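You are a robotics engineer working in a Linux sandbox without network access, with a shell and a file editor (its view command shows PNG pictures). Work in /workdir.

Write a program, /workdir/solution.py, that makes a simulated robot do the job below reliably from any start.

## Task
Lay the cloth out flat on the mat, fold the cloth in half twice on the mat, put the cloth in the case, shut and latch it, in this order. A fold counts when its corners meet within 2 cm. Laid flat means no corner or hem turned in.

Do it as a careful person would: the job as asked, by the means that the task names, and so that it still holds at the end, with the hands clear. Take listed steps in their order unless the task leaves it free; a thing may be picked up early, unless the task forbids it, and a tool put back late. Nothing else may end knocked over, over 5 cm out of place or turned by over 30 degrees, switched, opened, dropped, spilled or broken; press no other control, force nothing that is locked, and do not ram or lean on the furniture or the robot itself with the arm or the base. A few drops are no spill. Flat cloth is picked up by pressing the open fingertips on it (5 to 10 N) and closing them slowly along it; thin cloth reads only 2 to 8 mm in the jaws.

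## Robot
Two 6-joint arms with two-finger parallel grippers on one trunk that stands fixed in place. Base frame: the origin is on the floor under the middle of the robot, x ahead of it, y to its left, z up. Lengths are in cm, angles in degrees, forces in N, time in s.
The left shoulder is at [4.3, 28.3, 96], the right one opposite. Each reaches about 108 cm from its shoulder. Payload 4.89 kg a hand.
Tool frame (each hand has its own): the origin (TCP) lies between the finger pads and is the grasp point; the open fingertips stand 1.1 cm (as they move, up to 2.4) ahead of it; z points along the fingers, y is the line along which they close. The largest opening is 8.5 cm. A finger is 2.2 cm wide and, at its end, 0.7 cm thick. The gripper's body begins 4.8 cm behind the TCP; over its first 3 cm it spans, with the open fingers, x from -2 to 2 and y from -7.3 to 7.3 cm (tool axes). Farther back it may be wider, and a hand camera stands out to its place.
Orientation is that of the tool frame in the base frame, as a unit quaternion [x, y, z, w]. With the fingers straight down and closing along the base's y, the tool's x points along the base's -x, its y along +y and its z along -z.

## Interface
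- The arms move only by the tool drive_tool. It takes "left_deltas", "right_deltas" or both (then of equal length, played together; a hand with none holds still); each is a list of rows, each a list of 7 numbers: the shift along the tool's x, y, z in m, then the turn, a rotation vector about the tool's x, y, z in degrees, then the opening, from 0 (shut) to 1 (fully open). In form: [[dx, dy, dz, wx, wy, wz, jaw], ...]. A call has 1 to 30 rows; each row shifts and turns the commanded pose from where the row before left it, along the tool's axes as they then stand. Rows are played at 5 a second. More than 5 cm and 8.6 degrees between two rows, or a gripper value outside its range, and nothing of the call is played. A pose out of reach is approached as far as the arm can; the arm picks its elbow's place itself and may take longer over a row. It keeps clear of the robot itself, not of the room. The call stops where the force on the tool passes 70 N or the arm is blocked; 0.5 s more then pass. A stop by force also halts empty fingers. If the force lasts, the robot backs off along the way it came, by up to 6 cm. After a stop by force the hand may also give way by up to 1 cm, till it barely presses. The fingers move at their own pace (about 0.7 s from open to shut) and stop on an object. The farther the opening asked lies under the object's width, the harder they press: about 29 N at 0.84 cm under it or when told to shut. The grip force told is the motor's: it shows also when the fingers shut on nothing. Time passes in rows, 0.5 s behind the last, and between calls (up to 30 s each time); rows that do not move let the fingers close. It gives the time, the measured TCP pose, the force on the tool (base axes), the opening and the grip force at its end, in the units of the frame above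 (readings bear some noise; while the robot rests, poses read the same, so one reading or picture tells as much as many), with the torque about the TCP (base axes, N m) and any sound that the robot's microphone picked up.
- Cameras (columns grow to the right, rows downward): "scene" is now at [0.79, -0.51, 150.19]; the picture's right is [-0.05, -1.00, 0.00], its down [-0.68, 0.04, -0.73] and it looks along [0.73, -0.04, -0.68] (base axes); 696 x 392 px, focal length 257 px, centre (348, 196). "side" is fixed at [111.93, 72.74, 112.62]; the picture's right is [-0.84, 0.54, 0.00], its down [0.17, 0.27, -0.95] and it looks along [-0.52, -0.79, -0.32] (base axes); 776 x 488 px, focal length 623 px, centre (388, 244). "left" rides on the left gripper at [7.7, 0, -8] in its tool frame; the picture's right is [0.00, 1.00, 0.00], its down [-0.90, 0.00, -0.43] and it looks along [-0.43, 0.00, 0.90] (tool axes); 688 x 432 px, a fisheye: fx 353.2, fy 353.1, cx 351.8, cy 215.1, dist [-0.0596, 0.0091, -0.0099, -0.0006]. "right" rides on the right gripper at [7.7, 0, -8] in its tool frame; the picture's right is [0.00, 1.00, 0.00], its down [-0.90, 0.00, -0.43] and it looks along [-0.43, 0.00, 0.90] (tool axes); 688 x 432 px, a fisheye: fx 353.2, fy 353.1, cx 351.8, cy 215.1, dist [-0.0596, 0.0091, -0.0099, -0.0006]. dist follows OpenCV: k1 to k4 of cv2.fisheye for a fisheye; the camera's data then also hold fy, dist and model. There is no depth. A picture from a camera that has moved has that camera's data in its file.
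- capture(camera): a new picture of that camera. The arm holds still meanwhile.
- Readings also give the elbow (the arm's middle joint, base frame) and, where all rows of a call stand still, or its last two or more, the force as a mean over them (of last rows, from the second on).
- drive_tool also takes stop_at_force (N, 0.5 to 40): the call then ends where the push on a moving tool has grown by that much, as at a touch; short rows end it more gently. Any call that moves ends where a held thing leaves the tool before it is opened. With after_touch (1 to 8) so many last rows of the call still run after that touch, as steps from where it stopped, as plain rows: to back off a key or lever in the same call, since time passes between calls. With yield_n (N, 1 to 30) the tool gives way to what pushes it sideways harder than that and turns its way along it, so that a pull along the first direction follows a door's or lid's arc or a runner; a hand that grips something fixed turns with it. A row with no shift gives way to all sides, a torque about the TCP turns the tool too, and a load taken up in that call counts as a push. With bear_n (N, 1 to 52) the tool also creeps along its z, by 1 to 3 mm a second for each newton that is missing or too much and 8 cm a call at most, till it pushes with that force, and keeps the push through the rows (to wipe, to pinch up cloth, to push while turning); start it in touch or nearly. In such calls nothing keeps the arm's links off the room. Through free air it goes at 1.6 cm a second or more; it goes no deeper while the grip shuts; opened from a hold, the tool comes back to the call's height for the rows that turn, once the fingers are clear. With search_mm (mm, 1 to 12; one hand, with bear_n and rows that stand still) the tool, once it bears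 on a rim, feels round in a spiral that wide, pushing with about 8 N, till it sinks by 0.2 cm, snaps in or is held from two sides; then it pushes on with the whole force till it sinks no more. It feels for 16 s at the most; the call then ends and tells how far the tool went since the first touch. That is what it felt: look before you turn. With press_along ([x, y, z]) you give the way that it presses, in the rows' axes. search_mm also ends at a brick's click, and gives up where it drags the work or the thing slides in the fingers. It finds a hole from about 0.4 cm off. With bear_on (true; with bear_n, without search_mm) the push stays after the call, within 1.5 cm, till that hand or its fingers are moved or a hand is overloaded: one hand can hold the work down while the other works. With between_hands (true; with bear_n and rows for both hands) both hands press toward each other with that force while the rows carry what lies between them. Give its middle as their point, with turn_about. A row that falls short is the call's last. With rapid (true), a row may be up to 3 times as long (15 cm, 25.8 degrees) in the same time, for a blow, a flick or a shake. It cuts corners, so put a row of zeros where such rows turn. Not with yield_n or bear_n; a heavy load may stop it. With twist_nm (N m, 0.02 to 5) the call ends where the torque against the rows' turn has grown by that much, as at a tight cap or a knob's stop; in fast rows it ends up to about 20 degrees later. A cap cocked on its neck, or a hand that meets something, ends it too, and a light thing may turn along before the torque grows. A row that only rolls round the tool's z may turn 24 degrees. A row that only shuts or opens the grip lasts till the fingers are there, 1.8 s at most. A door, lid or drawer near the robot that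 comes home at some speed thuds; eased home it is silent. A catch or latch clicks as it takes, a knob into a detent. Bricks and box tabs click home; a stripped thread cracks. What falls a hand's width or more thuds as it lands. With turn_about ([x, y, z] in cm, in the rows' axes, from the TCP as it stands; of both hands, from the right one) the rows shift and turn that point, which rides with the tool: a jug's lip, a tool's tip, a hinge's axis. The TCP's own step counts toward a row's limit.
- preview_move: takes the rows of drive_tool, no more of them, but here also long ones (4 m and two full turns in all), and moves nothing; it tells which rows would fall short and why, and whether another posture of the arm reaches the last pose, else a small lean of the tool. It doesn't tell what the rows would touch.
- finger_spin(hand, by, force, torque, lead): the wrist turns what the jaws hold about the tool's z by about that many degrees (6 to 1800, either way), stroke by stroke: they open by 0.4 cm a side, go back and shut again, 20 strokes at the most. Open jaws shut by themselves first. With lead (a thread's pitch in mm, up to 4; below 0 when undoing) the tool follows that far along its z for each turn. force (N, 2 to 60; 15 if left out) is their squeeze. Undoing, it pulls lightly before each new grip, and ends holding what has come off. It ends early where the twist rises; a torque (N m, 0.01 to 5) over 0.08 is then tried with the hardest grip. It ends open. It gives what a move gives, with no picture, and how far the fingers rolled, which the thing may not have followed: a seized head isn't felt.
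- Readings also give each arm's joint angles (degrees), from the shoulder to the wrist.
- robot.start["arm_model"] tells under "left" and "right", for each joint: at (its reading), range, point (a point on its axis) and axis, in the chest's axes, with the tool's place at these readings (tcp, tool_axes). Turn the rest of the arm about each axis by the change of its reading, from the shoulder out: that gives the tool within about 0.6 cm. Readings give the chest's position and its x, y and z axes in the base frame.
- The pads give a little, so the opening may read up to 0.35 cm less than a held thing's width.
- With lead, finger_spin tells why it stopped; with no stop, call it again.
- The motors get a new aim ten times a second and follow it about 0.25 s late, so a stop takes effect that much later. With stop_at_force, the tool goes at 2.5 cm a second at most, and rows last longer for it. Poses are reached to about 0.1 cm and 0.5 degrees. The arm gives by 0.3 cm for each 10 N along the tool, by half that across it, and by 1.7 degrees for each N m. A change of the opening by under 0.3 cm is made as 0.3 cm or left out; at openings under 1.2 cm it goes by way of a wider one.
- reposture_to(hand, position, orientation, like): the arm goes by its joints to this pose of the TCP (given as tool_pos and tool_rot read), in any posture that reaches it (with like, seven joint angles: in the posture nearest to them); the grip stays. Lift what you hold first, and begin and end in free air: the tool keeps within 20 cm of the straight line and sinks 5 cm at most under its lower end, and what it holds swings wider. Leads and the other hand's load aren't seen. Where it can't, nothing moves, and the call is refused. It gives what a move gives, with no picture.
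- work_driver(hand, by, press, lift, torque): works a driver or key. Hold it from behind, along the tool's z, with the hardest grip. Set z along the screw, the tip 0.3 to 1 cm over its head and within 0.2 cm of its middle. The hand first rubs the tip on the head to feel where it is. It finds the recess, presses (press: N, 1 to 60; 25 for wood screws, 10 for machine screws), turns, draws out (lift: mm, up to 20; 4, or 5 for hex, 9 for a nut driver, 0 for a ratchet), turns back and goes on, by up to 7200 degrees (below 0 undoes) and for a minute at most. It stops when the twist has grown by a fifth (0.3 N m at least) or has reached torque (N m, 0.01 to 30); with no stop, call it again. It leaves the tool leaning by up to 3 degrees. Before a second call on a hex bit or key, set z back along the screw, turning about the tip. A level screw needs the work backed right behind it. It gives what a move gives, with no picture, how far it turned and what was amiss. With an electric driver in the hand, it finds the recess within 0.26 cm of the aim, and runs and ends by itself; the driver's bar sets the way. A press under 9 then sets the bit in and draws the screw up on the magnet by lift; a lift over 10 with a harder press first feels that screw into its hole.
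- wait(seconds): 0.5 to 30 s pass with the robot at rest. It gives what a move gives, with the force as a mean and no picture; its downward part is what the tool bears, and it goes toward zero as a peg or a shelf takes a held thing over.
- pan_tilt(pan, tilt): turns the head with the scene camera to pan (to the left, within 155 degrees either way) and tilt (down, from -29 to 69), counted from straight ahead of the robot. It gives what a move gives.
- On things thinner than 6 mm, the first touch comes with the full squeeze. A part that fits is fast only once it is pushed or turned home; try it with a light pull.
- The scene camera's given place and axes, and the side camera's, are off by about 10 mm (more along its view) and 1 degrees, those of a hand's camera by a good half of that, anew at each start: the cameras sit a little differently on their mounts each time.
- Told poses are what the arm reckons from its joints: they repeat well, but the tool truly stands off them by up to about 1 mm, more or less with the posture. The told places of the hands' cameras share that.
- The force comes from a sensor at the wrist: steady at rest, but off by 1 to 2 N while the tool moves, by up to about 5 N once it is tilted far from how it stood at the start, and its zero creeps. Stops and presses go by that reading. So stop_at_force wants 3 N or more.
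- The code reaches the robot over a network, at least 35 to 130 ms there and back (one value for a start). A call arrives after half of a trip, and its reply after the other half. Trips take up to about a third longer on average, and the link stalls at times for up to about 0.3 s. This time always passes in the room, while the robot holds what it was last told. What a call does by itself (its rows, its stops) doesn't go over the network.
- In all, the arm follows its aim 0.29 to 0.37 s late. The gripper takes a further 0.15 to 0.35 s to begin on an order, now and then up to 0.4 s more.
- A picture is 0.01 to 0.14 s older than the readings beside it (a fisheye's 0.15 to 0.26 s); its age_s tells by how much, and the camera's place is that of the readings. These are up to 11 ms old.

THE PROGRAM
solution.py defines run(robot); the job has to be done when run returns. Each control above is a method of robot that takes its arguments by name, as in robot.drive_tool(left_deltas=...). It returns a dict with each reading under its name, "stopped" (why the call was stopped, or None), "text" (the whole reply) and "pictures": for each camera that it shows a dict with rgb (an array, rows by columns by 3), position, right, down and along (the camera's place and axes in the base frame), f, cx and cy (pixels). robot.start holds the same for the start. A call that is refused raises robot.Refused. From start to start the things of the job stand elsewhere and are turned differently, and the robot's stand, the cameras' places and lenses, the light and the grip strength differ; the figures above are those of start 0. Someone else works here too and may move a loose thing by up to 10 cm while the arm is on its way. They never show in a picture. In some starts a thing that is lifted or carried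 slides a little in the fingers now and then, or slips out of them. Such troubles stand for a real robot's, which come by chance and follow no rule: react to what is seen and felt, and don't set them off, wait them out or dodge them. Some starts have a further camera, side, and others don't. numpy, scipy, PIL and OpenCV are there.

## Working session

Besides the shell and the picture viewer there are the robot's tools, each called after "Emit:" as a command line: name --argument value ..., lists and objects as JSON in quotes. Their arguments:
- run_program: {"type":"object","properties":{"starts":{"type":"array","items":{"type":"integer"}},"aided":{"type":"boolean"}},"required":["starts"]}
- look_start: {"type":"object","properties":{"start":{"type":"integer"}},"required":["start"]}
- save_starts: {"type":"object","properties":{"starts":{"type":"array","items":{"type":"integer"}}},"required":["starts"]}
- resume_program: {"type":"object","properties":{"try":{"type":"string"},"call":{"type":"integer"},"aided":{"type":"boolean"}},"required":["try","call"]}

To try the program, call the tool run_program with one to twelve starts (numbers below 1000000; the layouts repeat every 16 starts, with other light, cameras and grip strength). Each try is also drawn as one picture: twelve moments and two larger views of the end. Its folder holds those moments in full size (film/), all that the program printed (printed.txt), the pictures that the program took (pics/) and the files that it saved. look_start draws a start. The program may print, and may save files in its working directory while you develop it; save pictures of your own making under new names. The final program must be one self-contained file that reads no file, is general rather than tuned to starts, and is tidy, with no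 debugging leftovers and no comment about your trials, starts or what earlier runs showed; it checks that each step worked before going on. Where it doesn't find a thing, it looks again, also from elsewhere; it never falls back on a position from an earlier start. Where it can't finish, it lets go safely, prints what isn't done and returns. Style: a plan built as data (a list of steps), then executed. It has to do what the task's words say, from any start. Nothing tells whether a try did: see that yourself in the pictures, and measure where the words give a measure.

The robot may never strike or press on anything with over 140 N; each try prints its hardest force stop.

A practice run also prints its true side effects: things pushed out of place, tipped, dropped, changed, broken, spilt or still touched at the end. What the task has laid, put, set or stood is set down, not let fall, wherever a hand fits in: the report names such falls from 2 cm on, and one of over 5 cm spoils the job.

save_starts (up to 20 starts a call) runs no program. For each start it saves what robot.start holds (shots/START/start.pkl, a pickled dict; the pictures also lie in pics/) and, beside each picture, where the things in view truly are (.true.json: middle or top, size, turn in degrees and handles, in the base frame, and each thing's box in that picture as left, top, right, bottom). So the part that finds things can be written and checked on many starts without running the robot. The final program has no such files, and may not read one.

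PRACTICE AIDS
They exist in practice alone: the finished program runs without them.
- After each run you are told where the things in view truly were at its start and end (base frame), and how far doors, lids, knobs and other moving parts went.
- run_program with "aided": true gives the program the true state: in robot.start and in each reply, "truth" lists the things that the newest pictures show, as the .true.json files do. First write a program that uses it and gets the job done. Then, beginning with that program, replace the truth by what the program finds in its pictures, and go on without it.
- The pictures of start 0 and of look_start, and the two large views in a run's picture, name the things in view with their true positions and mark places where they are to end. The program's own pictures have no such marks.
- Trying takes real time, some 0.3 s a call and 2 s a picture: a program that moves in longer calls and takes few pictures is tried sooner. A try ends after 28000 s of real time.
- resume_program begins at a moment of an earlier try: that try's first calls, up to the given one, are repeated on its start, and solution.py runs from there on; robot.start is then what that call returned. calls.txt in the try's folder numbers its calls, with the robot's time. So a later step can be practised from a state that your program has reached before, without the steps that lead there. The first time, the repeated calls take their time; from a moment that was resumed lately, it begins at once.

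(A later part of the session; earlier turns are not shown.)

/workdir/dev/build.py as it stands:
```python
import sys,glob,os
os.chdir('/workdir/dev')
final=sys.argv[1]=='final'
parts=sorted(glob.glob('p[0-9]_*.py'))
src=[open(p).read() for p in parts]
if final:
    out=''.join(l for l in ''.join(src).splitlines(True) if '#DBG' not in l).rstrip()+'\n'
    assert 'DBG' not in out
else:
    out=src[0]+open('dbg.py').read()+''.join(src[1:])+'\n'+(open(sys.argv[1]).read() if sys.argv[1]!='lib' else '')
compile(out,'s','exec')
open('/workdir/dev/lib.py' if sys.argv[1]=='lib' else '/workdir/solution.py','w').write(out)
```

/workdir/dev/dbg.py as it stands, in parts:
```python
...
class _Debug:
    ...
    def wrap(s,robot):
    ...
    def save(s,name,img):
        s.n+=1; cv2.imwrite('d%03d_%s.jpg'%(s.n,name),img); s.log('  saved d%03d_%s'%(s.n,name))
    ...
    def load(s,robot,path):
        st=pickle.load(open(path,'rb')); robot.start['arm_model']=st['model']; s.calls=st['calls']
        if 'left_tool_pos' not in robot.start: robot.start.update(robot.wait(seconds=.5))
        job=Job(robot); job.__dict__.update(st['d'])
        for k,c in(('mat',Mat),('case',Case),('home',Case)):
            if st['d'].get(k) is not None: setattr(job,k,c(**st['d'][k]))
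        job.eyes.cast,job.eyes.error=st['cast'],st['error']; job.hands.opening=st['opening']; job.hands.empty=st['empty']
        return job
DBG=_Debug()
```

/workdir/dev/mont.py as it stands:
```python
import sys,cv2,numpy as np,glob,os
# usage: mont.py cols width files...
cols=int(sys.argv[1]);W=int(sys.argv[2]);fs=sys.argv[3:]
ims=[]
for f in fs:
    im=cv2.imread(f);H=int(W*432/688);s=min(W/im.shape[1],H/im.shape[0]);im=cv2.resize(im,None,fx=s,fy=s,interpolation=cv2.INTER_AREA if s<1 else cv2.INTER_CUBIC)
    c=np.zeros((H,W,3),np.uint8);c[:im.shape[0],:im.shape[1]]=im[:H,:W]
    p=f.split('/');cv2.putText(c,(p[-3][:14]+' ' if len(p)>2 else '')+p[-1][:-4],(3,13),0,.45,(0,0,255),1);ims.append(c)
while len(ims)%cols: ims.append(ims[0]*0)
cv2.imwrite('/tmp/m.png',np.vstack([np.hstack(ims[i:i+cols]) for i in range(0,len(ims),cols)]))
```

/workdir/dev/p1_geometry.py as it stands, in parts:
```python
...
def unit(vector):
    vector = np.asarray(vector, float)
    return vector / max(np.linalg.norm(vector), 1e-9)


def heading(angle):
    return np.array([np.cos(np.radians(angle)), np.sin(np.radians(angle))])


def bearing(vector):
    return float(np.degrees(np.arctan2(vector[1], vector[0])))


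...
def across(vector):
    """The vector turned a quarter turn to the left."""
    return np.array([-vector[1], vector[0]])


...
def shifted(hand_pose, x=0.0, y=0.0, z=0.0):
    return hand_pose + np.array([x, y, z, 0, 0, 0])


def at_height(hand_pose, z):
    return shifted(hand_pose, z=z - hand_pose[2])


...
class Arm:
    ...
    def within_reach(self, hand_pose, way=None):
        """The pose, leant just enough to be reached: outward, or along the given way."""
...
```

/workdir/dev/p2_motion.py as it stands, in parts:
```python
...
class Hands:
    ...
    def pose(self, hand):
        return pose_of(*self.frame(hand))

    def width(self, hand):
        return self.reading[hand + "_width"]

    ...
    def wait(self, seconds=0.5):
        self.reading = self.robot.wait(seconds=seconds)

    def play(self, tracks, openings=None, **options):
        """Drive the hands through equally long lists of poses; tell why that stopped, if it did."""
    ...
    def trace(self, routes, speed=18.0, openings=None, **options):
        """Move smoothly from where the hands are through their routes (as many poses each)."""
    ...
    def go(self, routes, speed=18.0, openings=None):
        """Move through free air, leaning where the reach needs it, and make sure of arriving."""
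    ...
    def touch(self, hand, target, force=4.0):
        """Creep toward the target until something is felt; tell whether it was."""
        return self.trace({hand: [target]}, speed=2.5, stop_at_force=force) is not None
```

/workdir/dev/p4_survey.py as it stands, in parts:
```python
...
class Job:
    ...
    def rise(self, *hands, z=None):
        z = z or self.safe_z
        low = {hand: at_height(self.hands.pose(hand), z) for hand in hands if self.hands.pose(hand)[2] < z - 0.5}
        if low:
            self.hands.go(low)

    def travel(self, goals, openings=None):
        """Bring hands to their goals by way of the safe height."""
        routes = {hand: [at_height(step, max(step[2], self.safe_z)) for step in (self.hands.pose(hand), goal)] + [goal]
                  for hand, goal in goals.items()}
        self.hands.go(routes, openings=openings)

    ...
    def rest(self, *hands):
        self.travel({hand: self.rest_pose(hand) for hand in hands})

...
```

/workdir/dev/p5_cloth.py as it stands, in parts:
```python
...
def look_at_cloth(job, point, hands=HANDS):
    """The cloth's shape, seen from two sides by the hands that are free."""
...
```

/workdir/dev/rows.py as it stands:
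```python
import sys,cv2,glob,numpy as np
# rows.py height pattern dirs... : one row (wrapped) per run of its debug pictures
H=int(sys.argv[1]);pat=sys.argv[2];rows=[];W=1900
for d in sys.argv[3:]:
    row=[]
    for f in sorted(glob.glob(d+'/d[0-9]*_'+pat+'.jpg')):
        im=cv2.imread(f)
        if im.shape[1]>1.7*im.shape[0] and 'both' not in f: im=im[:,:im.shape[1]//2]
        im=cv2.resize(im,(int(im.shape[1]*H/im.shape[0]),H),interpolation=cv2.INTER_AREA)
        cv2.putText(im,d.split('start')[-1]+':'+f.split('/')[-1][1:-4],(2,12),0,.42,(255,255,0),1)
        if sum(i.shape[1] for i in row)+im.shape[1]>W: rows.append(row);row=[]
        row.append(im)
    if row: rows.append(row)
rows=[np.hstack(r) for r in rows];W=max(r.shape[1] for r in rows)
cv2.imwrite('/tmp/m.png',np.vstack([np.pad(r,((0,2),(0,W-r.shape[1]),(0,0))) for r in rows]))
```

```bash
cd /workdir/runs; for s in 0 25 9 3; do echo == $s; grep -E "TRUE cloth look|pinch|TROUBLE|saved d.*look" 010_start$s/log.txt | sed -E 's/\[\[.*\]\] top/ top/' | cut -c1-150 | head -42; done
```

```text
== 0
[54 88s] TRUE cloth look  top 80.4 d01,12,23,30,02,13=[ 9.7 14.1 10.  16.5 19.7 16.5] open 0.30
[54 88s]   saved d001_look
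[62 110s] pinch left [84.6 34.6 74.2  1.5  0.   0. ] 0.2 True
[71 131s] TRUE cloth look  top 77.4 d01,12,23,30,02,13=[ 6.5 16.   3.9 16.7 19.7 14. ] open 0.30
[71 131s]   saved d003_look
[78 145s] pinch right [70.3 11.4 74.2 72.9  0.   0. ] 0.09 True
[89 168s] TRUE cloth look  top 76.8 d01,12,23,30,02,13=[ 9.3 22.2 27.7 17.1 29.5 10.8] open 0.62
[89 168s]   saved d005_look
[97 190s] pinch right [ 84.   10.5  74.2 164.1  11.5  -3.3] 0.0 False
[105 206s] pinch right [ 83.3  10.2  74.2 164.1   9.6  -2.7] 0.2 True
[118 233s] TRUE cloth look  top 77.4 d01,12,23,30,02,13=[16.5 21.  22.  25.8 17.8 11.5] open 0.45
[118 233s]   saved d008_look
[122 244s] TROUBLE the cloth's corner is no longer there
[132 259s] TRUE cloth look  top 77.4 d01,12,23,30,02,13=[16.5 21.  22.  25.8 17.8 11.5] open 0.45
[132 259s]   saved d010_look
[140 277s] pinch left [  75.     7.9   74.2 -137.9    0.     0. ] 0.11 True
[149 297s] TRUE cloth look  top 76.6 d01,12,23,30,02,13=[24.9 15.4 10.4 26.9 37.1  9.8] open 0.43
[149 297s]   saved d012_look
[156 311s] pinch right [76.5  0.4 74.2 96.8  0.   0. ] 0.09 True
[157 316s] TROUBLE the cloth slipped out of the fingers
[168 335s] TRUE cloth look  top 78.8 d01,12,23,30,02,13=[23.7 18.  18.1 22.3 15.6  2.1] open 0.32
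[168 335s]   saved d014_look
[176 358s] pinch left [ 92.5  24.6  74.2 -98.1   0.    0. ] 0.24 True
[185 378s] TRUE cloth look  top 78.0 d01,12,23,30,02,13=[26.2 11.2 14.9 21.7 36.   4.5] open 0.35
[185 378s]   saved d016_look
[192 395s] pinch right [72.8 11.1 74.2 80.9  0.   0. ] 0.24 True
[203 418s] TRUE cloth look  top 77.5 d01,12,23,30,02,13=[25.7 13.1 27.4 23.9 36.  26.6] open 0.73
[203 418s]   saved d018_look
[210 430s] TRUE cloth look  top 77.1 d01,12,23,30,02,13=[25.9 12.8 27.4 24.1 36.4 26. ] open 0.73
[210 430s]   saved d019_look
[218 452s] pinch left [ 63.4  19.8  74.2 -69.5   0.    0. ] 0.2 True
[227 471s] TRUE cloth look  top 78.5 d01,12,23,30,02,13=[26.8 11.5 13.3 26.4 38.3  4.5] open 0.36
[227 471s]   saved d021_look
[234 491s] pinch right [ 80.1  12.1  74.2 110.8  -3.9  10.3] 0.2 True
[245 514s] TRUE cloth look  top 78.0 d01,12,23,30,02,13=[20.1 23.7 20.  26.3 34.8 28.8] open 0.69
[245 514s]   saved d023_look
[252 526s] TRUE cloth look  top 76.7 d01,12,23,30,02,13=[19.7 23.6 20.6 26.  34.4 29.2] open 0.72
[252 526s]   saved d024_look
[259 545s] pinch left [ 80.8  15.2  74.2 -86.1   0.    0. ] 0.15 True
[266 559s] pinch right [82.  -4.6 74.2 93.9  0.   0. ] 0.24 True
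[279 585s] TRUE cloth look  top 76.6 d01,12,23,30,02,13=[23.1 20.9 22.9 27.3 35.5 30.7] open 0.90
[279 585s]   saved d027_look
== 25
[54 87s] TRUE cloth look  top 79.2 d01,12,23,30,02,13=[ 8.6 14.3 15.2  7.  19.9  3.8] open 0.24
[54 87s]   saved d001_look
[62 105s] pinch left [66.8 24.6 74.1 11.8  0.   0. ] 0.28 True
[71 126s] TRUE cloth look  top 78.5 d01,12,23,30,02,13=[ 6.7 26.8 18.4 15.3 33.2  8.9] open 0.37
[71 126s]   saved d003_look
[78 141s] pinch right [ 77.5   4.2  74.1 100.    0.    0. ] 0.16 True
[89 164s] TRUE cloth look  top 78.3 d01,12,23,30,02,13=[ 7.1 24.3 16.8 19.3 31.4 12.9] open 0.28
[89 164s]   saved d005_look
[96 178s] pinch right [63.2  1.3 74.1 85.3  0.   0. ] 0.2 True
[109 206s] TRUE cloth look  top 77.9 d01,12,23,30,02,13=[27.3 20.7 15.8 18.  32.7 13.5] open 0.68
[109 206s]   saved d007_look
[117 228s] pinch left [ 73.7 -17.1  74.1 100.2   0.    0. ] 0.2 True
[127 252s] TRUE cloth look  top 76.8 d01,12,23,30,02,13=[23.2 17.5 16.9 24.1 38.3  0.9] open 0.49
[127 252s]   saved d009_look
[134 272s] pinch right [ 82.3   6.   74.1 110.    0.    0. ] 0.32 True
[145 294s] TRUE cloth look  top 76.3 d01,12,23,30,02,13=[25.2 25.7 17.3 26.  37.6  8.6] open 0.58
[145 294s]   saved d011_look
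[145 294s] TROUBLE no second corner of the cloth came free
[156 309s] TRUE cloth look  top 76.3 d01,12,23,30,02,13=[26.2 25.8 17.4 27.  38.4  8.5] open 0.60
[156 309s]   saved d012_look
[164 326s] pinch left [ 62.8  22.5  74.1 -71.1   0.    0. ] 1.24 True
[173 345s] TRUE cloth look  top 77.5 d01,12,23,30,02,13=[20.1 17.9 17.4 26.  38.  10.3] open 0.38
[173 345s]   saved d014_look
[180 360s] pinch right [ 79.6  11.5  74.1 108.4  -1.3   3.8] 0.0 False
[188 370s] pinch right [ 80.1  12.4  74.1 108.4  -3.5  10.4] 0.0 False
[196 382s] pinch right [ 79.7  12.7  74.1 108.4  -3.2   9.5] 0.2 True
[207 405s] TRUE cloth look  top 77.3 d01,12,23,30,02,13=[20.5 26.4 19.2 26.1 36.  29.4] open 0.73
[207 405s]   saved d018_look
[214 416s] TRUE cloth look  top 77.3 d01,12,23,30,02,13=[19.8 26.3 19.1 26.1 35.8 29.2] open 0.75
[214 416s]   saved d019_look
[221 431s] pinch left [ 64.8  18.9  74.1 -90.    0.    0. ] 0.2 True
[228 444s] pinch right [63.3 -3.9 74.1 90.   0.   0. ] 0.16 True
[241 472s] TRUE cloth look  top 76.7 d01,12,23,30,02,13=[21.9 22.3 26.6 26.8 36.4 32. ] open 0.81
[241 472s]   saved d022_look
[248 490s] pinch left [ 66.9  11.1  74.1 -88.7   0.    0. ] 0.24 True
[255 504s] pinch right [ 67.  -11.1  74.1  91.3   0.    0. ] 0.0 False
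[263 520s] pinch right [ 67.7 -11.   74.1  91.3   0.    0. ] 0.0 False
[271 535s] pinch right [68.4 -9.7 74.1 91.3  0.   0. ] 0.0 False
[272 536s] TROUBLE the fingers did not get hold of the cloth
[283 550s] TRUE cloth look  top 77.4 d01,12,23,30,02,13=[21.6 22.4 27.4 27.3 36.3 33. ] open 0.83
[283 550s]   saved d027_look
[290 564s] pinch left [ 86.2   9.8  74.1 -83.2   0.    0. ] 0.0 False
== 9
[54 90s] TRUE cloth look  top 79.2 d01,12,23,30,02,13=[ 8.6 14.3 15.2  7.  19.9  3.8] open 0.24
[54 90s]   saved d001_look
[62 108s] pinch left [66.8 24.6 74.1 17.2  0.   0. ] 0.2 True
[71 129s] TRUE cloth look  top 79.1 d01,12,23,30,02,13=[ 7.8 24.7 12.9 18.1 30.7 11.8] open 0.35
[71 129s]   saved d003_look
[78 144s] pinch right [72.  10.9 74.1 77.2  0.   0. ] 0.2 True
[89 167s] TRUE cloth look  top 79.1 d01,12,23,30,02,13=[26.8 16.9 10.  19.9 29.7 13.5] open 0.57
[89 167s]   saved d005_look
[97 185s] pinch right [ 80.3  11.3  74.1 161.8   3.8  -1.2] 0.0 False
[105 201s] pinch right [ 79.6  10.9  74.1 161.8   0.9  -0.3] 0.0 False
[113 218s] pinch right [ 79.5  10.5  74.1 161.8   0.    0. ] 0.2 True
[126 245s] TRUE cloth look  top 77.2 d01,12,23,30,02,13=[21.1 25.1  6.7 17.5 23.8 23.2] open 0.47
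[126 245s]   saved d009_look
[134 263s] pinch left [  70.1   10.    74.1 -106.3    0.     0. ] 0.2 True
[143 283s] TRUE cloth look  top 77.1 d01,12,23,30,02,13=[15.3 25.8 25.5 11.2 35.7  6.3] open 0.38
[143 283s]   saved d011_look
[150 297s] pinch right [69.3 13.1 74.1 68.4  0.   0. ] 0.16 True
[161 321s] TRUE cloth look  top 78.5 d01,12,23,30,02,13=[27.6 26.1 18.3 20.7 35.  29. ] open 0.71
[161 321s]   saved d013_look
[168 332s] TRUE cloth look  top 77.5 d01,12,23,30,02,13=[27.7 25.9 14.8 21.8 33.  29. ] open 0.73
[168 332s]   saved d014_look
[175 351s] pinch left [ 64.1  18.   74.1 -92.3   0.    0. ] 0.24 True
[182 365s] pinch right [63.6 -2.7 74.1 87.7  0.   0. ] 0.0 False
[190 380s] pinch right [64.  -2.1 74.1 87.7  0.   0. ] 0.0 False
[198 392s] pinch right [64.4 -1.5 74.1 87.7  0.   0. ] 0.0 False
[199 393s] TROUBLE the fingers did not get hold of the cloth
[210 408s] TRUE cloth look  top 77.5 d01,12,23,30,02,13=[27.3 25.1 14.2 22.2 31.9 29.3] open 0.75
[210 408s]   saved d019_look
[218 426s] pinch left [ 64.2  18.4  74.1 -43.1   0.    0. ] 0.16 True
[227 445s] TRUE cloth look  top 77.0 d01,12,23,30,02,13=[12.9 21.4 21.3 12.7 33.9  2.4] open 0.39
[227 445s]   saved d021_look
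[234 460s] pinch right [71.7  9.7 74.1 77.1  0.   0. ] 0.16 True
[245 484s] TRUE cloth look  top 76.0 d01,12,23,30,02,13=[20.8 17.3 25.4 27.  34.4 27.8] open 0.92
[245 484s]   saved d023_look
[252 497s] TRUE cloth look  top 76.0 d01,12,23,30,02,13=[20.9 18.9 25.3 26.8 35.6 27.7] open 0.93
[252 497s]   saved d024_look
[260 518s] pinch left [ 64.1  19.4  74.1 -55.    0.    0. ] 0.2 True
[269 538s] TRUE cloth look  top 78.6 d01,12,23,30,02,13=[15.8 19.9 23.6 15.9 35.4  6.8] open 0.41
[269 538s]   saved d026_look
[276 552s] pinch right [70.7  1.4 74.1 78.5  0.   0. ] 0.12 True
[287 576s] TRUE cloth look  top 77.9 d01,12,23,30,02,13=[26.6 20.8 24.3 22.2 33.4  5.7] open 0.46
[287 576s]   saved d028_look
== 3
[54 88s] TRUE cloth look  top 81.0 d01,12,23,30,02,13=[ 9.6 16.1 22.9  6.  22.9 13.4] open 0.32
[54 88s]   saved d001_look
[62 114s] pinch left [66.5 22.  74.2 66.1  0.   0. ] 0.2 True
[72 136s] TRUE cloth look  top 77.1 d01,12,23,30,02,13=[15.9 23.6 22.6 14.7 37.3  6.1] open 0.42
[72 136s]   saved d003_look
[79 155s] pinch right [75.1 -0.5 74.2 94.2  0.   0. ] 0.16 True
[90 178s] TRUE cloth look  top 78.6 d01,12,23,30,02,13=[25.4 25.2 25.2 27.3 33.8  1.9] open 0.44
[90 178s]   saved d005_look
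[97 198s] pinch right [ 80.    8.7  74.2 143.6   0.    0. ] 0.0 False
[105 210s] pinch right [ 79.7  10.1  74.2 143.6   0.    0. ] 0.2 True
[118 237s] TRUE cloth look  top 77.3 d01,12,23,30,02,13=[27.  23.9 21.5 22.6 36.  30.7] open 0.88
[118 237s]   saved d008_look
[126 253s] pinch left [ 67.9   8.9  74.2 -43.    0.    0. ] 0.16 True
[135 272s] TRUE cloth look  top 77.5 d01,12,23,30,02,13=[17.8 19.4 22.8 15.5 36.9  4.3] open 0.46
[135 272s]   saved d010_look
[142 286s] pinch right [69.9  9.5 74.2 74.1  0.   0. ] 0.2 True
[153 309s] TRUE cloth look  top 77.3 d01,12,23,30,02,13=[26.7 26.9 23.9 15.2 37.6 14.8] open 0.69
[153 309s]   saved d012_look
[160 320s] TRUE cloth look  top 77.1 d01,12,23,30,02,13=[26.7 27.  24.3 15.2 38.3 14.8] open 0.70
[160 320s]   saved d013_look
[168 337s] pinch left [ 63.8  22.1  74.2 -68.6   0.    0. ] 0.16 True
[177 356s] TRUE cloth look  top 77.9 d01,12,23,30,02,13=[11.6 25.2 25.4 12.1 36.7  3.8] open 0.38
[177 356s]   saved d015_look
[184 370s] pinch right [70.1  9.7 74.2 72.3  0.   0. ] 0.16 True
[195 393s] TRUE cloth look  top 76.5 d01,12,23,30,02,13=[24.1 25.6 25.7 11.6 36.9 20. ] open 0.71
[195 393s]   saved d017_look
[202 404s] TRUE cloth look  top 76.4 d01,12,23,30,02,13=[24.1 26.  25.6 11.5 36.8 19.9] open 0.74
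[202 404s]   saved d018_look
[210 422s] pinch left [ 62.7  19.7  74.2 -84.4   0.    0. ] 0.2 True
[219 441s] TRUE cloth look  top 77.2 d01,12,23,30,02,13=[18.  21.2 22.9 17.2 38.5  2.6] open 0.43
[219 441s]   saved d020_look
[222 447s] TROUBLE the cloth's corner is no longer there
[233 463s] TRUE cloth look  top 77.1 d01,12,23,30,02,13=[18.1 20.9 22.8 17.2 38.5  2.7] open 0.44
[233 463s]   saved d022_look
[241 486s] pinch left [  74.5   32.8   74.2 -104.9    0.     0. ] 0.2 True
[250 505s] TRUE cloth look  top 78.6 d01,12,23,30,02,13=[17.6 21.8 23.4 17.  38.9  2.7] open 0.44
[250 505s]   saved d024_look
[257 520s] pinch right [77.1 -1.1 74.2 97.4  0.   0. ] 0.2 True
[268 542s] TRUE cloth look  top 79.1 d01,12,23,30,02,13=[26.9 24.8 23.9 22.5 34.6  4.5] open 0.42
[268 542s]   saved d026_look
[275 558s] pinch right [ 78.9   9.   74.2 144.    0.    0. ] 0.0 False
[283 574s] pinch right [ 79.   10.3  74.2 144.    0.    0. ] 0.04 False
```

```bash
cd /workdir/runs; ls 010_start25 | head -100 | tr '\n' ' '; ls 010_start25/film; python3 ../dev/mont.py 3 640 010_start25/d022_look.jpg 010_start25/d023_close.jpg 010_start25/d024_close.jpg 010_start25/d025_close.jpg 010_start25/d026_close.jpg 010_start25/d027_look.jpg 010_start0/d027_look.jpg 010_start9/d024_look.jpg 010_start3/d008_look.jpg; sed -n '/^\[241 /,/^\[272 /p' 010_start25/log.txt | cut -c1-220
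```

```text
calls.txt d001_look.jpg d002_close.jpg d003_look.jpg d004_close.jpg d005_look.jpg d006_close.jpg d007_look.jpg d008_close.jpg d009_look.jpg d010_close.jpg d011_look.jpg d012_look.jpg d013_close.jpg d014_look.jpg d015_close.jpg d016_close.jpg d017_close.jpg d018_look.jpg d019_look.jpg d020_close.jpg d021_close.jpg d022_look.jpg d023_close.jpg d024_close.jpg d025_close.jpg d026_close.jpg d027_look.jpg d028_close.jpg d029_close.jpg d030_close.jpg d031_close.jpg d032_close.jpg d033_close.jpg d034_look.jpg d035_close.jpg d036_close.jpg d037_close.jpg d038_close.jpg d039_close.jpg d040_close.jpg d041_look.jpg d042_close.jpg d043_lost.jpg d044_look.jpg d045_close.jpg d046_close.jpg d047_close.jpg d048_look.jpg d049_close.jpg d050_close.jpg d051_close.jpg film film.png log.txt pics printed.txt solution.py state_survey.pkl view000.pkl view001.pkl view002.pkl view003.pkl view004.pkl view005.pkl view006.pkl view007.pkl view008.pkl view009.pkl view010.pkl view011.pkl view012.pkl view013.pkl view014.pkl view015.pkl view016.pkl view017.pkl view018.pkl view019.pkl view020.pkl view021.pkl view022.pkl view023.pkl view024.pkl view025.pkl view026.pkl view027.pkl view028.pkl view029.pkl view030.pkl view031.pkl view032.pkl view033.pkl view034.pkl view035.pkl view036.pkl view037.pkl view038.pkl view039.pkl view040.pkl 00_0s.png
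01_36s.png
02_70s.png
03_118s.png
04_169s.png
05_249s.png
06_342s.png
07_478s.png
08_612s.png
09_756s.png
10_860s.png
11_915s.png
[241 472s]   view right 46
[241 472s] TRUE cloth look [[65.0, 13.5, 75.3], [86.6, 10.3, 74.3], [91.5, -11.5, 74.3], [65.0, -13.3, 75.2]] top 76.7 d01,12,23,30,02,13=[21.9 22.3 26.6 26.8 36.4 32. ] open 0.81
[241 472s] area 619
[241 472s]   saved d022_look
[241 472s] flat? [23.64 27.01 26.09 23.59] [25.72 24.33] 3.91 [16, 40, 29, 44] ['uneven', 'hem', 'corner']
[241 472s] hems [82, 53, 77, 56]
[242 478s]   drive  l [ 66.7  11.6  85.1 -88.8  -0.3   0.3] w6.04 F[0.3 0.1 1.1] | r [ 71.6 -13.1 112.1  -0.    0.2   0.2] w8.52 F[-0.2 -0.4 -0.2]  
[244 478s]   view left 47
[244 478s]   saved d023_close
[245 481s]   drive  l [ 66.9  11.   75.4 -88.3   0.2  -0.3] w3.24 F[ 0.3 -0.1  0.4] | r [ 71.6 -13.1 112.1  -0.    0.2   0.2] w8.52 F[-0.1 -0.5 -0.3]  
[246 482s]   drive {'stop_at_force': 3.5} l [ 66.9  11.   74.2 -88.8   0.   -0.3] w3.24 F[0.6 0.7 2. ] | r [ 71.6 -13.1 112.1  -0.    0.2   0.2] w8.52 F[-0.2 -0.4 -0.3] stopped in row 6 (left hand): the force on the tool
[247 489s]   drive {'bear_n': 7} l [ 66.8  11.   74.2 -88.9  -0.2  -0.2] w0.24 F[-3.8 -0.7  7.2] | r [ 71.6 -13.1 112.1  -0.    0.2   0.2] w8.52 F[-0.1 -0.3 -0.1]  
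[248 490s]   drive  l [ 66.8  11.   75.5 -88.9   0.   -0.2] w0.24 F[ 0.1  0.5 -0.3] | r [ 71.6 -13.1 112.1  -0.    0.2   0.2] w8.52 F[-0.3 -0.2  0. ]  
[248 490s] pinch left [ 66.9  11.1  74.1 -88.7   0.    0. ] 0.24 True
[249 495s]   drive  l [ 66.8  11.   75.4 -88.9  -0.1  -0.1] w0.24 F[0.1 0.3 0. ] | r [ 67.3 -11.6  85.1  91.3  -0.2  -0. ] w6.04 F[-0.2 -0.6  0.5]  
[251 495s]   view right 48
[251 495s]   saved d024_close
[252 498s]   drive  l [ 66.8  11.   75.5 -88.9   0.   -0.2] w0.24 F[-0.1  0.4 -0.4] | r [ 67.  -11.1  75.4  91.3   0.2  -0.1] w3.24 F[ 0.  -0.4  0.1]  
[253 500s]   drive {'stop_at_force': 3.5} l [ 66.8  11.   75.4 -88.9  -0.1  -0.1] w0.24 F[ 0.5  0.3 -0.3] | r [ 67.  -11.2  74.1  91.3   0.2  -0.1] w3.24 F[ 0.  -0.4  1.9] stopped in row 6 (right hand): the force on the 
[254 503s]   drive {'bear_n': 7} l [ 66.8  11.   75.5 -88.9   0.   -0.2] w0.24 F[ 0.4  0.2 -0.1] | r [ 67.  -11.1  74.2  91.5   0.   -0.2] w0.00 F[-2.1 -0.9  6.7]  
[255 504s]   drive  l [ 66.8  11.   75.4 -88.9  -0.1  -0.1] w0.24 F[ 0.6  0.2 -0.2] | r [ 67.  -11.2  75.3  91.    0.4  -0.1] w0.00 F[-0.2 -0.3 -0.2]  
[255 504s] pinch right [ 67.  -11.1  74.1  91.3   0.    0. ] 0.0 False
[256 505s]   drive  l [ 66.8  11.   75.4 -88.9  -0.1  -0.1] w0.24 F[ 0.4  0.2 -0.1] | r [ 67.  -11.2  75.3  91.    0.5  -0.2] w3.20 F[-0.2 -0.5 -0.2]  
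[257 507s]   drive  l [ 66.8  11.   75.4 -88.9  -0.1  -0.1] w0.24 F[0.5 0.4 0. ] | r [ 67.5 -10.6  85.1  91.5  -0.2   0.5] w6.00 F[-0.2 -0.6 -0.2]  
[259 507s]   view right 49
[259 507s]   saved d025_close
[260 510s]   drive  l [ 66.8  11.   75.5 -88.9  -0.1  -0.1] w0.24 F[ 0.5  0.3 -0.1] | r [ 67.7 -11.   75.4  91.    0.   -0. ] w3.20 F[-0.2 -0.2  0.4]  
[261 512s]   drive {'stop_at_force': 3.5} l [ 66.8  11.   75.4 -88.9  -0.1  -0.1] w0.24 F[ 0.3 -0.2 -0.2] | r [ 67.7 -11.1  74.2  91.5   0.   -0. ] w3.20 F[-0.8  0.   1.8] stopped in row 6 (right hand): the force on the 
[262 518s]   drive {'bear_n': 7} l [ 66.8  11.   75.5 -88.9   0.   -0.2] w0.24 F[ 0.4 -0.6 -0.1] | r [ 67.8 -11.   74.3  91.7   0.4  -0.2] w0.60 F[ 0.4 -0.4  7. ]  
[263 520s]   drive  l [ 66.8  11.   75.5 -88.9  -0.1  -0.1] w0.24 F[ 0.5 -0.2 -0.2] | r [ 67.6 -11.2  75.3  91.1  -0.1  -0.2] w0.00 F[-0.3 -0.3  0. ] stopped in row 2 (right hand): the held thing left the tool; the comma
[263 520s] pinch right [ 67.7 -11.   74.1  91.3   0.    0. ] 0.0 False
[264 521s]   drive  l [ 66.8  11.   75.5 -88.9  -0.1  -0.1] w0.24 F[ 0.4 -0.  -0.2] | r [ 67.6 -11.2  75.3  91.1  -0.1  -0.2] w3.20 F[-0.3 -0.3 -0. ]  
[265 523s]   drive  l [ 66.8  11.   75.5 -88.9  -0.1  -0.1] w0.24 F[ 0.4  0.3 -0.2] | r [ 68.1 -10.5  85.1  91.1  -0.1  -0.2] w6.00 F[ 0.  -0.6 -0.5]  
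[267 523s]   view right 50
[267 523s]   saved d026_close
[268 526s]   drive  l [ 66.8  11.   75.5 -88.9   0.   -0.2] w0.24 F[ 0.2 -0.2 -0.2] | r [68.4 -9.6 75.4 91.2 -0.2  0.3] w3.20 F[ 0.2 -0.3  0.5]  
[269 527s]   drive {'stop_at_force': 3.5} l [ 66.8  11.   75.5 -88.9  -0.1  -0.1] w0.24 F[0.3 0.  0. ] | r [68.4 -9.7 74.2 91.3 -0.1  0.2] w3.20 F[-0.2  0.   2.1] stopped in row 6 (right hand): the force on the tool chan
[270 534s]   drive {'bear_n': 7} l [ 66.8  11.   75.5 -88.9   0.   -0.2] w0.24 F[ 0.4 -0.3 -0.1] | r [68.4 -9.7 74.2 91.3  0.1 -0.1] w0.00 F[-1.8 -0.7  6.9]  
[271 535s]   drive  l [ 66.8  11.   75.5 -88.9  -0.1  -0.1] w0.24 F[ 0.5  0.2 -0.1] | r [68.4 -9.7 75.3 91.3  0.1  0.4] w0.00 F[-0.4 -0.3 -0.2] stopped in row 2 (right hand): the held thing left the tool; the commanded p
[271 535s] pinch right [68.4 -9.7 74.1 91.3  0.   0. ] 0.0 False
[272 536s]   drive  l [ 66.8  11.   75.5 -88.9  -0.1  -0.1] w0.24 F[ 0.4  0.1 -0.1] | r [68.4 -9.7 75.3 91.3  0.1  0.4] w3.20 F[-0.2 -0.4 -0.5]  
```

View /tmp/m.png

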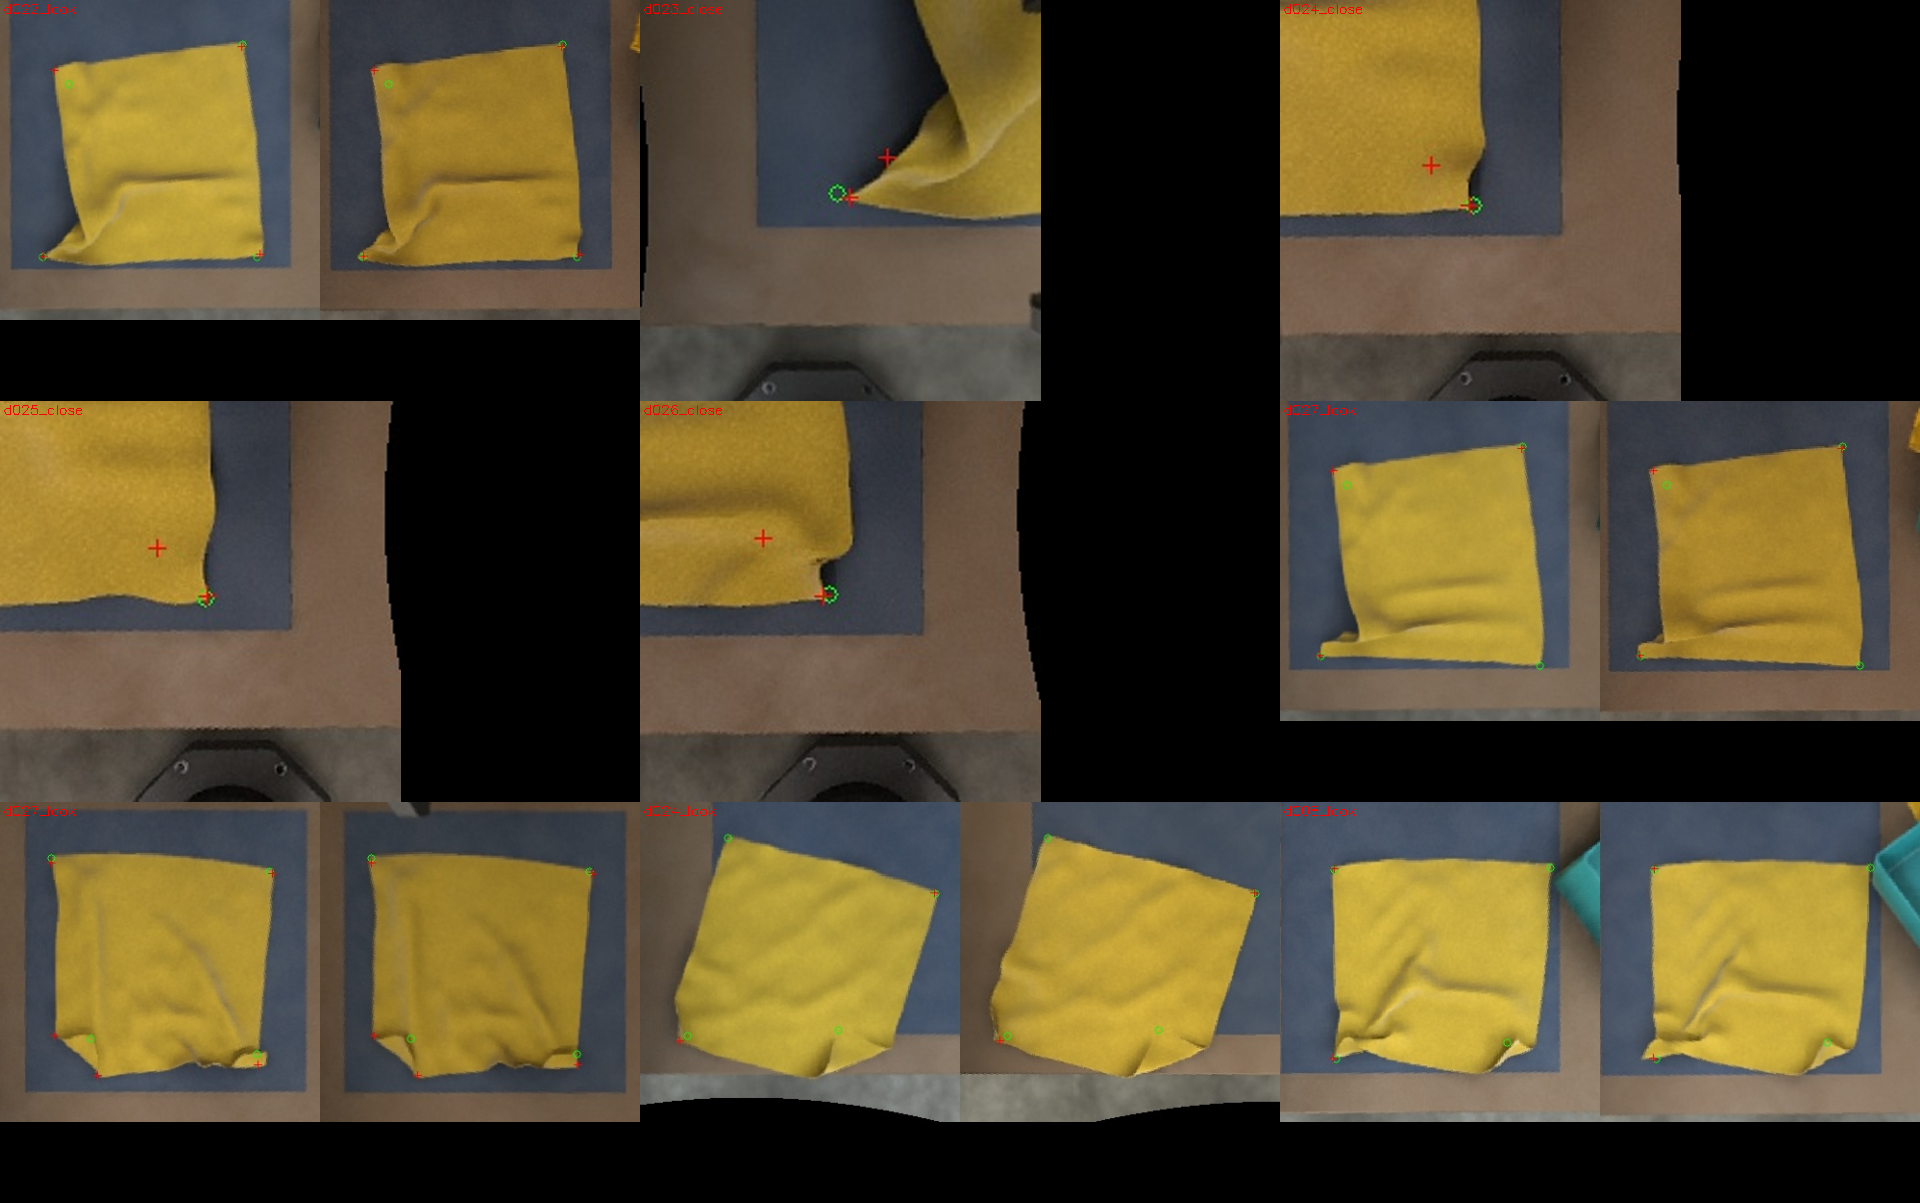

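```bash
cd /workdir; python3 - <<'E'
import json,glob
for s in range(16):
    T={}
    for f in glob.glob(f'shots/{s}/pics/*.true.json'):
        for t in json.load(open(f))['things']: T.setdefault(t['name'],{}).update(t)
    m=T['mat']['top'];c=T['case'];cl=T['cloth']['centre']
    print(s,'mat',m[:2],'case rel',round(c['top'][0]-m[0],1),round(c['top'][1]-m[1],1),'latch dir',round((c['yaw']-90+180)%360-180),'cloth rel',round(cl[0]-m[0],1),round(cl[1]-m[1],1),T['cloth']['lies_open'],T['cloth']['top_z'])
E
cd runs; grep -E "^\[(245|252) .*TRUE" 010_start9/log.txt; grep -E "^\[(279) .*TRUE" 010_start0/log.txt; grep -E "^\[(118) .*TRUE" 010_start3/log.txt; grep -h "TRUE cloth hang" 010_start25/log.txt | head -3; cat 010_start*/log.txt | grep -o "02,13=\[.*\]" | tr -d '[]' | sed 's/02,13=//' | awk '{for(i=1;i<=4;i++)print "s",$i; print "d",$5; print "d",$6}' | sort -k1,1 -k2,2nr | awk '{n[$1]++; if(n[$1]<=40) printf "%s%s ",$1,$2}'; head -20 010_start9/calls.txt | cut -c1-150
```

```text
0 mat [81.0, 0.0] case rel 2.3 -41.7 latch dir 82 cloth rel -3.9 34.0 0.3 80.4
1 mat [81.0, 0.0] case rel -5.2 -33.0 latch dir -83 cloth rel -7.1 31.2 0.25 81.6
2 mat [81.0, -10.0] case rel 3.8 -20.7 latch dir -22 cloth rel -7.5 31.9 0.25 78.9
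3 mat [81.0, 0.0] case rel 4.6 -29.1 latch dir 37 cloth rel -6.6 31.6 0.32 81.0
4 mat [81.0, 0.0] case rel 6.0 -20.8 latch dir 72 cloth rel 2.0 31.4 0.25 81.2
5 mat [86.0, 0.0] case rel -9.1 -27.3 latch dir -83 cloth rel -2.8 34.0 0.3 80.2
6 mat [81.0, 0.0] case rel -10.0 -45.6 latch dir -97 cloth rel -10.1 32.8 0.36 78.4
7 mat [81.0, -20.0] case rel -6.6 -22.7 latch dir -94 cloth rel 1.1 31.6 0.27 79.4
[245 484s] TRUE cloth look [[81.2, -10.7, 74.5], [64.3, 1.4, 74.5], [63.1, 18.6, 75.1], [88.3, 15.4, 74.3]] top 76.0 d01,12,23,30,02,13=[20.8 17.3 25.4 27.  34.4 27.8] open 0.92
[252 497s] TRUE cloth look [[81.1, -10.4, 74.4], [64.1, 1.7, 74.4], [63.4, 20.5, 76.0], [88.1, 15.5, 74.3]] top 76.0 d01,12,23,30,02,13=[20.9 18.9 25.3 26.8 35.6 27.7] open 0.93
[279 585s] TRUE cloth look [[92.7, 14.2, 74.3], [70.2, 9.3, 76.2], [68.3, -11.5, 76.1], [91.1, -13.1, 74.3]] top 76.6 d01,12,23,30,02,13=[23.1 20.9 22.9 27.3 35.5 30.7] open 0.90
[118 237s] TRUE cloth look [[89.3, -16.1, 74.8], [89.1, 10.9, 74.3], [65.4, 10.7, 77.3], [67.5, -10.7, 76.9]] top 77.3 d01,12,23,30,02,13=[27.  23.9 21.5 22.6 36.  30.7] open 0.88
[80 145s] TRUE cloth hang [[93.3, -7.6, 99.8], [89.5, -1.6, 101.8], [87.5, 24.1, 99.5], [90.1, 8.3, 94.0]] top 105.1 d01,12,23,30,02,13=[ 7.4 25.9 16.9 17.2 32.2 12.6] open 0.23
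[98 184s] TRUE cloth hang [[95.4, -18.1, 93.9], [95.8, 3.9, 82.0], [97.6, 13.6, 97.6], [95.7, -1.1, 91.8]] top 105.4 d01,12,23,30,02,13=[25.  18.5 15.9 17.1 32.  11. ] open 0.17
[136 276s] TRUE cloth hang [[91.7, 24.3, 103.0], [90.9, 6.6, 83.7], [93.6, -12.1, 98.9], [91.9, 0.8, 90.8]] top 104.0 d01,12,23,30,02,13=[26.2 24.2 15.3 26.5 36.7  9.2] open 0.16
d38.9 d38.5 d38.5 d38.4 d38.3 d38.3 d38.3 d38. d37.6 d37.6 d37.6 d37.4 d37.3 d37.1 d36.9 d36.9 d36.9 d36.8 d36.8 d36.7 d36.7 d36.6 d36.5 d36.4 d36.4 d36.3 d36.3 d36.1 d36.1 d36. d36. d36. d36. d36. d36. d35.8 d35.8 d35.7 d35.7 d35.7 s27.7 s27.7 s27.6 s27.5 s27.4 s27.4 s27.4 s27.4 s27.3 s27.3 s27.3 s27.3 s27.3 s27.3 s27.3 s27.2 s27.2 s27.2 s27.2 s27.1 s27.1 s27.1 s27. s27. s27. s27. s27. s27. s27. s26.9 s26.9 s26.9 s26.9 s26.9 s26.9 s26.9 s26.8 s26.8 s26.8 s26.8 1 2.6 s drive_tool
2 4.5 s drive_tool
3 6.1 s wait
4 8.0 s drive_tool
5 9.1 s pan_tilt
6 10.2 s wait
7 10.2 s capture
8 14.0 s drive_tool
9 15.1 s wait
10 15.1 s capture
11 18.7 s drive_tool
12 19.8 s wait
13 19.9 s capture
14 24.7 s drive_tool
15 25.7 s wait
16 25.8 s capture
17 29.4 s drive_tool
18 30.4 s wait
19 30.5 s capture
20 33.3 s drive_toolTraceback (most recent call last):
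  File "<stdin>", line 7, in <module>
KeyError: 'top'
```

```bash
cd /workdir; python3 - <<'E'
import json,glob
for s in range(8,16):
  for s2 in (s,s+16):
    T={}
    for f in glob.glob(f'shots/{s2}/pics/*.true.json'):
        for t in json.load(open(f))['things']: T.setdefault(t['name'],{}).update(t)
    try:
        m=T['mat']['top'];c=T['case'];cl=T['cloth']['centre']
        print(s2,'mat',m[:2],'case rel',round(c['top'][0]-m[0],1),round(c['top'][1]-m[1],1),'latch dir',round((c['yaw']-90+180)%360-180),'cloth rel',round(cl[0]-m[0],1),round(cl[1]-m[1],1),T['cloth']['lies_open'],T['cloth']['top_z']); break
    except Exception as e: print(s2,T.get('case'),T.get('mat'))
E
tail -5 runs/010_start9/printed.txt; grep -c . runs/010_start9/calls.txt; sed -n 250,254p runs/010_start9/calls.txt
```

```text
8 {'name': 'case', 'centre': [81.2, -37.5, 76.9], 'size': [18.6, 19.5, 5.8], 'yaw': 84.0, 'tilt': 0, 'foot_top_z': [74.0, 79.8], 'box': [-14, 170, 50, 281]} {'name': 'mat', 'top': [81.0, -5.0, 74.2], 'size': [35.0, 35.0], 'yaw': -90.0}
24 mat [81.0, -5.0] case rel -0.2 -32.5 latch dir -6 cloth rel -3.6 32.5 0.27 81.8
9 mat [81.0, 0.0] case rel 6.2 -32.0 latch dir 75 cloth rel -6.9 30.3 0.24 79.2
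10 mat [86.0, -5.0] case rel -1.2 -24.1 latch dir -131 cloth rel -2.3 36.1 0.25 79.0
11 mat [81.0, -10.0] case rel 0.8 -22.0 latch dir 148 cloth rel -6.0 37.9 0.25 82.8
12 mat [81.0, 10.0] case rel -6.8 -42.3 latch dir -89 cloth rel -2.4 34.6 0.34 78.9
13 {'name': 'case', 'centre': [84.3, -28.7, 77.0], 'size': [18.6, 19.5, 5.8], 'yaw': 61.0, 'tilt': 1, 'foot_top_z': [74.0, 80.0], 'box': [15, 216, 102, 352]} {'name': 'mat', 'top': [81.0, 0.0, 74.2], 'size': [35.0, 35.0], 'yaw': -90.0}
29 mat [81.0, 0.0] case rel 2.9 -28.5 latch dir -29 cloth rel -7.0 31.8 0.32 79.2
14 mat [81.0, 0.0] case rel 1.7 -41.7 latch dir -154 cloth rel -8.5 32.8 0.25 79.9
15 mat [81.0, -10.0] case rel -0.3 -20.2 latch dir 46 cloth rel -3.4 34.7 0.26 79.8
  File "solution.py", line 1080, in run
    shape=spread_cloth(job); DBG.state(job,'flat'); print('flat',DBG.calls,DBG.gaps())
  File "solution.py", line 1073, in spread_cloth
    raise Trouble("the cloth would not lie flat")
<run_path>.Trouble: the cloth would not lie flat
528
250 497.8 s wait
251 497.9 s capture
252 498.0 s capture
253 501.2 s drive_tool
254 505.0 s drive_tool
```

```bash
cd /workdir/dev; cat > e8.py <<'E'
def snap(job,hand,name):
    job.hands.wait(.5)
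    p=job.robot.capture(camera=hand)['pictures'][hand]
    im=np.ascontiguousarray(p['rgb'][130:432,150:554,::-1]); cv2.putText(im,name,(3,295),0,.55,(255,255,255),2)
    DBG.save('snap',im)

def trial(job,hand,point,yaw,width,force,n,name,shots=False,anchor=0):
    h=job.hands; t=pose(point,job.mat.z,yaw); t=h.arm[hand].within_reach(t,heading(yaw))
    h.go({hand:[at_height(h.pose(hand),job.mat.z+5),shifted(t,z=5),shifted(t,z=1.0)]},openings={hand:width})
    h.touch(hand,shifted(t,z=-1.5),3.5); d=h.pose(hand); t0=DBG.t
    side=np.append(across(heading(yaw)),[0]*4)
    ws=np.linspace(width,0,n+1)[1:]
    tr=[d]+[d+side*(anchor*(width-w)/2+0.01*(i%2)) for i,w in enumerate(ws)]; ws=[width,*ws]
    if shots:
        k=len(ws)*2//3
        h.play({hand:tr[:k]},{hand:ws[:k]},bear_n=force); snap(job,hand,name+' mid w%.2f'%h.width(hand)); tr,ws=tr[k:],ws[k:]
    h.play({hand:tr+[tr[-1]]*2},{hand:list(ws)+[0,0]},bear_n=force); w0=h.width(hand); t1=DBG.t
    d=h.pose(hand)
    s=h.trace({hand:[shifted(d,z=3)]},6)
    snap(job,hand,name+' w%.2f'%h.width(hand))
    print(name,'w',width,'F',force,'n',n,'-> %.2f %.2f'%(w0,h.width(hand)),'t %.1f'%(t1-t0),'z %.2f'%d[2],(s or '')[25:60])
    h.trace({hand:[shifted(d,z=.6)]},6); h.touch(hand,shifted(d,z=-1),3); d=h.pose(hand)
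    ws=np.linspace(0,width+.5,7)[1:]
    h.play({hand:[d-side*(anchor*w/2+0.01*(i%2)) for i,w in enumerate(ws)]},{hand:ws},bear_n=4)
    h.go({hand:shifted(h.pose(hand),z=5)})
    snap(job,hand,name+' after')

def run(robot):
    robot=DBG.wrap(robot)
    job=DBG.load(robot,'/workdir/runs/010_start9/state_survey.pkl')
    job.rest('right')
    A,B=np.array([88.1,15.5]),np.array([81.1,-10.4]); u=unit(B-A); v=-across(u)
    P=lambda a,b:A+a*u+b*v
    y=bearing(-v)
    job.travel({'left':pose(P(6,7),job.mat.z+6,y)})
    try:
        trial(job,'left',P(6,7),y,3.2,7,2,'a',True)
        trial(job,'left',P(13,13),y,4.5,7,9,'b',True)
        trial(job,'left',P(20,8),y,3.2,7,8,'c',True)
        trial(job,'left',P(7,17),y,3.2,10,8,'d')
        trial(job,'left',P(13,6),y,2.4,7,6,'e')
        trial(job,'left',P(19,16),y,3.2,4,8,'f')
        job.rise('left'); look_at_cloth(job,P(13,13))
    except Trouble as e: print(e)
E
python3 build.py e8.py
```

```text
(no output)
```

Emit:
resume_program --try "010_start9" --call 252 --aided true

```text
start 9: the program ran to its end; ended at 639 s after 88 calls; force stops 0; side effects: none; picture: runs/011_start9/film.png
truly, at the start (base frame, cm): cloth middle [74.1, 30.3, 75.8], its own corners [[79.9, 36.4, 74.1], [78.1, 28.0, 74.1], [64.4, 23.9, 74.1], [77.8, 30.4, 77.0]], 24% lying open; mat top [81.0, 0.0, 74.2], turned -90.0 degrees; case top [87.2, -32.0, 74.4], turned 165.0 degrees; case lid middle [83.7, -44.7, 88.7], turned to 112.0 degrees (shut 0.0, open 112.0); case middle [87.3, -31.6, 76.9], turned 165.0 degrees; case latch middle [90.2, -21.1, 78.4], turned to 75.0 degrees (shut 0.0, open 75.0)
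truly, at the end (base frame, cm): cloth middle [72.3, 6.8, 74.6], its own corners [[81.8, -8.2, 74.3], [64.6, 3.3, 74.6], [66.5, 19.6, 76.2], [86.9, 14.1, 74.3]], 77% lying open; mat top [81.0, 0.0, 74.2], turned -90.0 degrees; case top [87.2, -32.0, 74.4], turned 165.0 degrees
truly, parts that move: case lid turns from 0 (shut) to 112 (open) degrees: 112 at the start, 112 to 112 on the way, 112 at the end; case latch turns from 0 (shut) to 75 (open) degrees: 75 at the start, 75 to 75 on the way, 75 at the end
a w 3.2 F 7 n 2 -> 0.08 0.04 t 5.7 z 74.21 
b w 4.5 F 7 n 9 -> 0.16 0.16 t 6.7 z 74.22 
c w 3.2 F 7 n 8 -> 0.00 0.00 t 6.5 z 74.20 
d w 3.2 F 10 n 8 -> 0.20 0.20 t 9.1 z 74.22 
e w 2.4 F 7 n 6 -> 0.20 0.20 t 7.8 z 74.24 
f w 3.2 F 4 n 8 -> 0.00 0.00 t 4.4 z 74.20
```

```bash
cd /workdir/runs; python3 ../dev/rows.py 280 '*' 011_start9; grep -E "bear_n" 011_start9/log.txt | cut -c1-110
```

```text
[51 510s]   drive {'bear_n': 7} l [ 79.9  11.5  74.2 -15.1   0.2  -0. ] w1.64 F[-0.4  1.   6.6] | r [ 51.9 -35
[54 513s]   drive {'bear_n': 7} l [ 79.8  11.5  74.2 -15.1   0.1  -0. ] w0.08 F[-0.5  0.7  7.2] | r [ 51.9 -35
[60 521s]   drive {'bear_n': 4} l [ 79.9  11.5  74.1 -15.2   0.1  -0. ] w3.69 F[-0.7  0.5  3.2] | r [ 51.9 -35
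[66 530s]   drive {'bear_n': 7} l [ 72.2   6.3  74.2 -15.1   0.4   0.1] w2.04 F[-1.5 -1.9  6.5] | r [ 51.9 -35
[69 534s]   drive {'bear_n': 7} l [ 72.3   6.6  74.2 -14.9  -0.1  -0.1] w0.16 F[-0.5  1.1  6.8] | r [ 51.9 -35
[75 543s]   drive {'bear_n': 4} l [ 72.3   6.6  73.9 -14.9  -0.   -0.1] w5.00 F[-0.4  0.2  2.3] | r [ 51.9 -35
[81 552s]   drive {'bear_n': 7} l [ 75.2  -1.8  74.2 -15.1   0.2   0.3] w1.20 F[-0.3  0.2  7.1] | r [ 51.9 -35
[84 555s]   drive {'bear_n': 7} l [ 75.2  -1.6  74.2 -15.5  -0.4  -0.2] w0.00 F[-0.1  3.3  7.7] | r [ 51.9 -35
[90 564s]   drive {'bear_n': 4} l [ 75.3  -1.6  74.1 -15.5  -0.1  -0.2] w3.69 F[-1.4  0.3  3.8] | r [ 51.9 -35
[96 579s]   drive {'bear_n': 10} l [ 70.   13.1  74.2 -15.1   0.3  -0.2] w0.20 F[ 0.1 -1.2  9.8] | r [ 51.9 -3
[102 588s]   drive {'bear_n': 4} l [ 70.   13.   74.1 -15.1   0.3  -0.2] w3.72 F[-0.7  0.3  3. ] | r [ 51.9 -3
[108 602s]   drive {'bear_n': 7} l [ 79.    4.6  74.2 -15.2   0.3  -0. ] w0.20 F[-0.1  0.5  7.5] | r [ 51.9 -3
[114 610s]   drive {'bear_n': 4} l [ 79.    4.5  74.2 -15.6   0.3  -0. ] w2.84 F[-1.   0.   3.4] | r [ 51.9 -3
[120 620s]   drive {'bear_n': 4} l [ 67.8   1.3  74.2 -14.8   0.2   0.1] w0.00 F[0.5 0.2 3.6] | r [ 51.9 -35.9
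[126 629s]   drive {'bear_n': 4} l [ 67.8   1.3  74.1 -14.8   0.2   0.1] w3.69 F[-0.8  0.6  3.1] | r [ 51.9 -3
```

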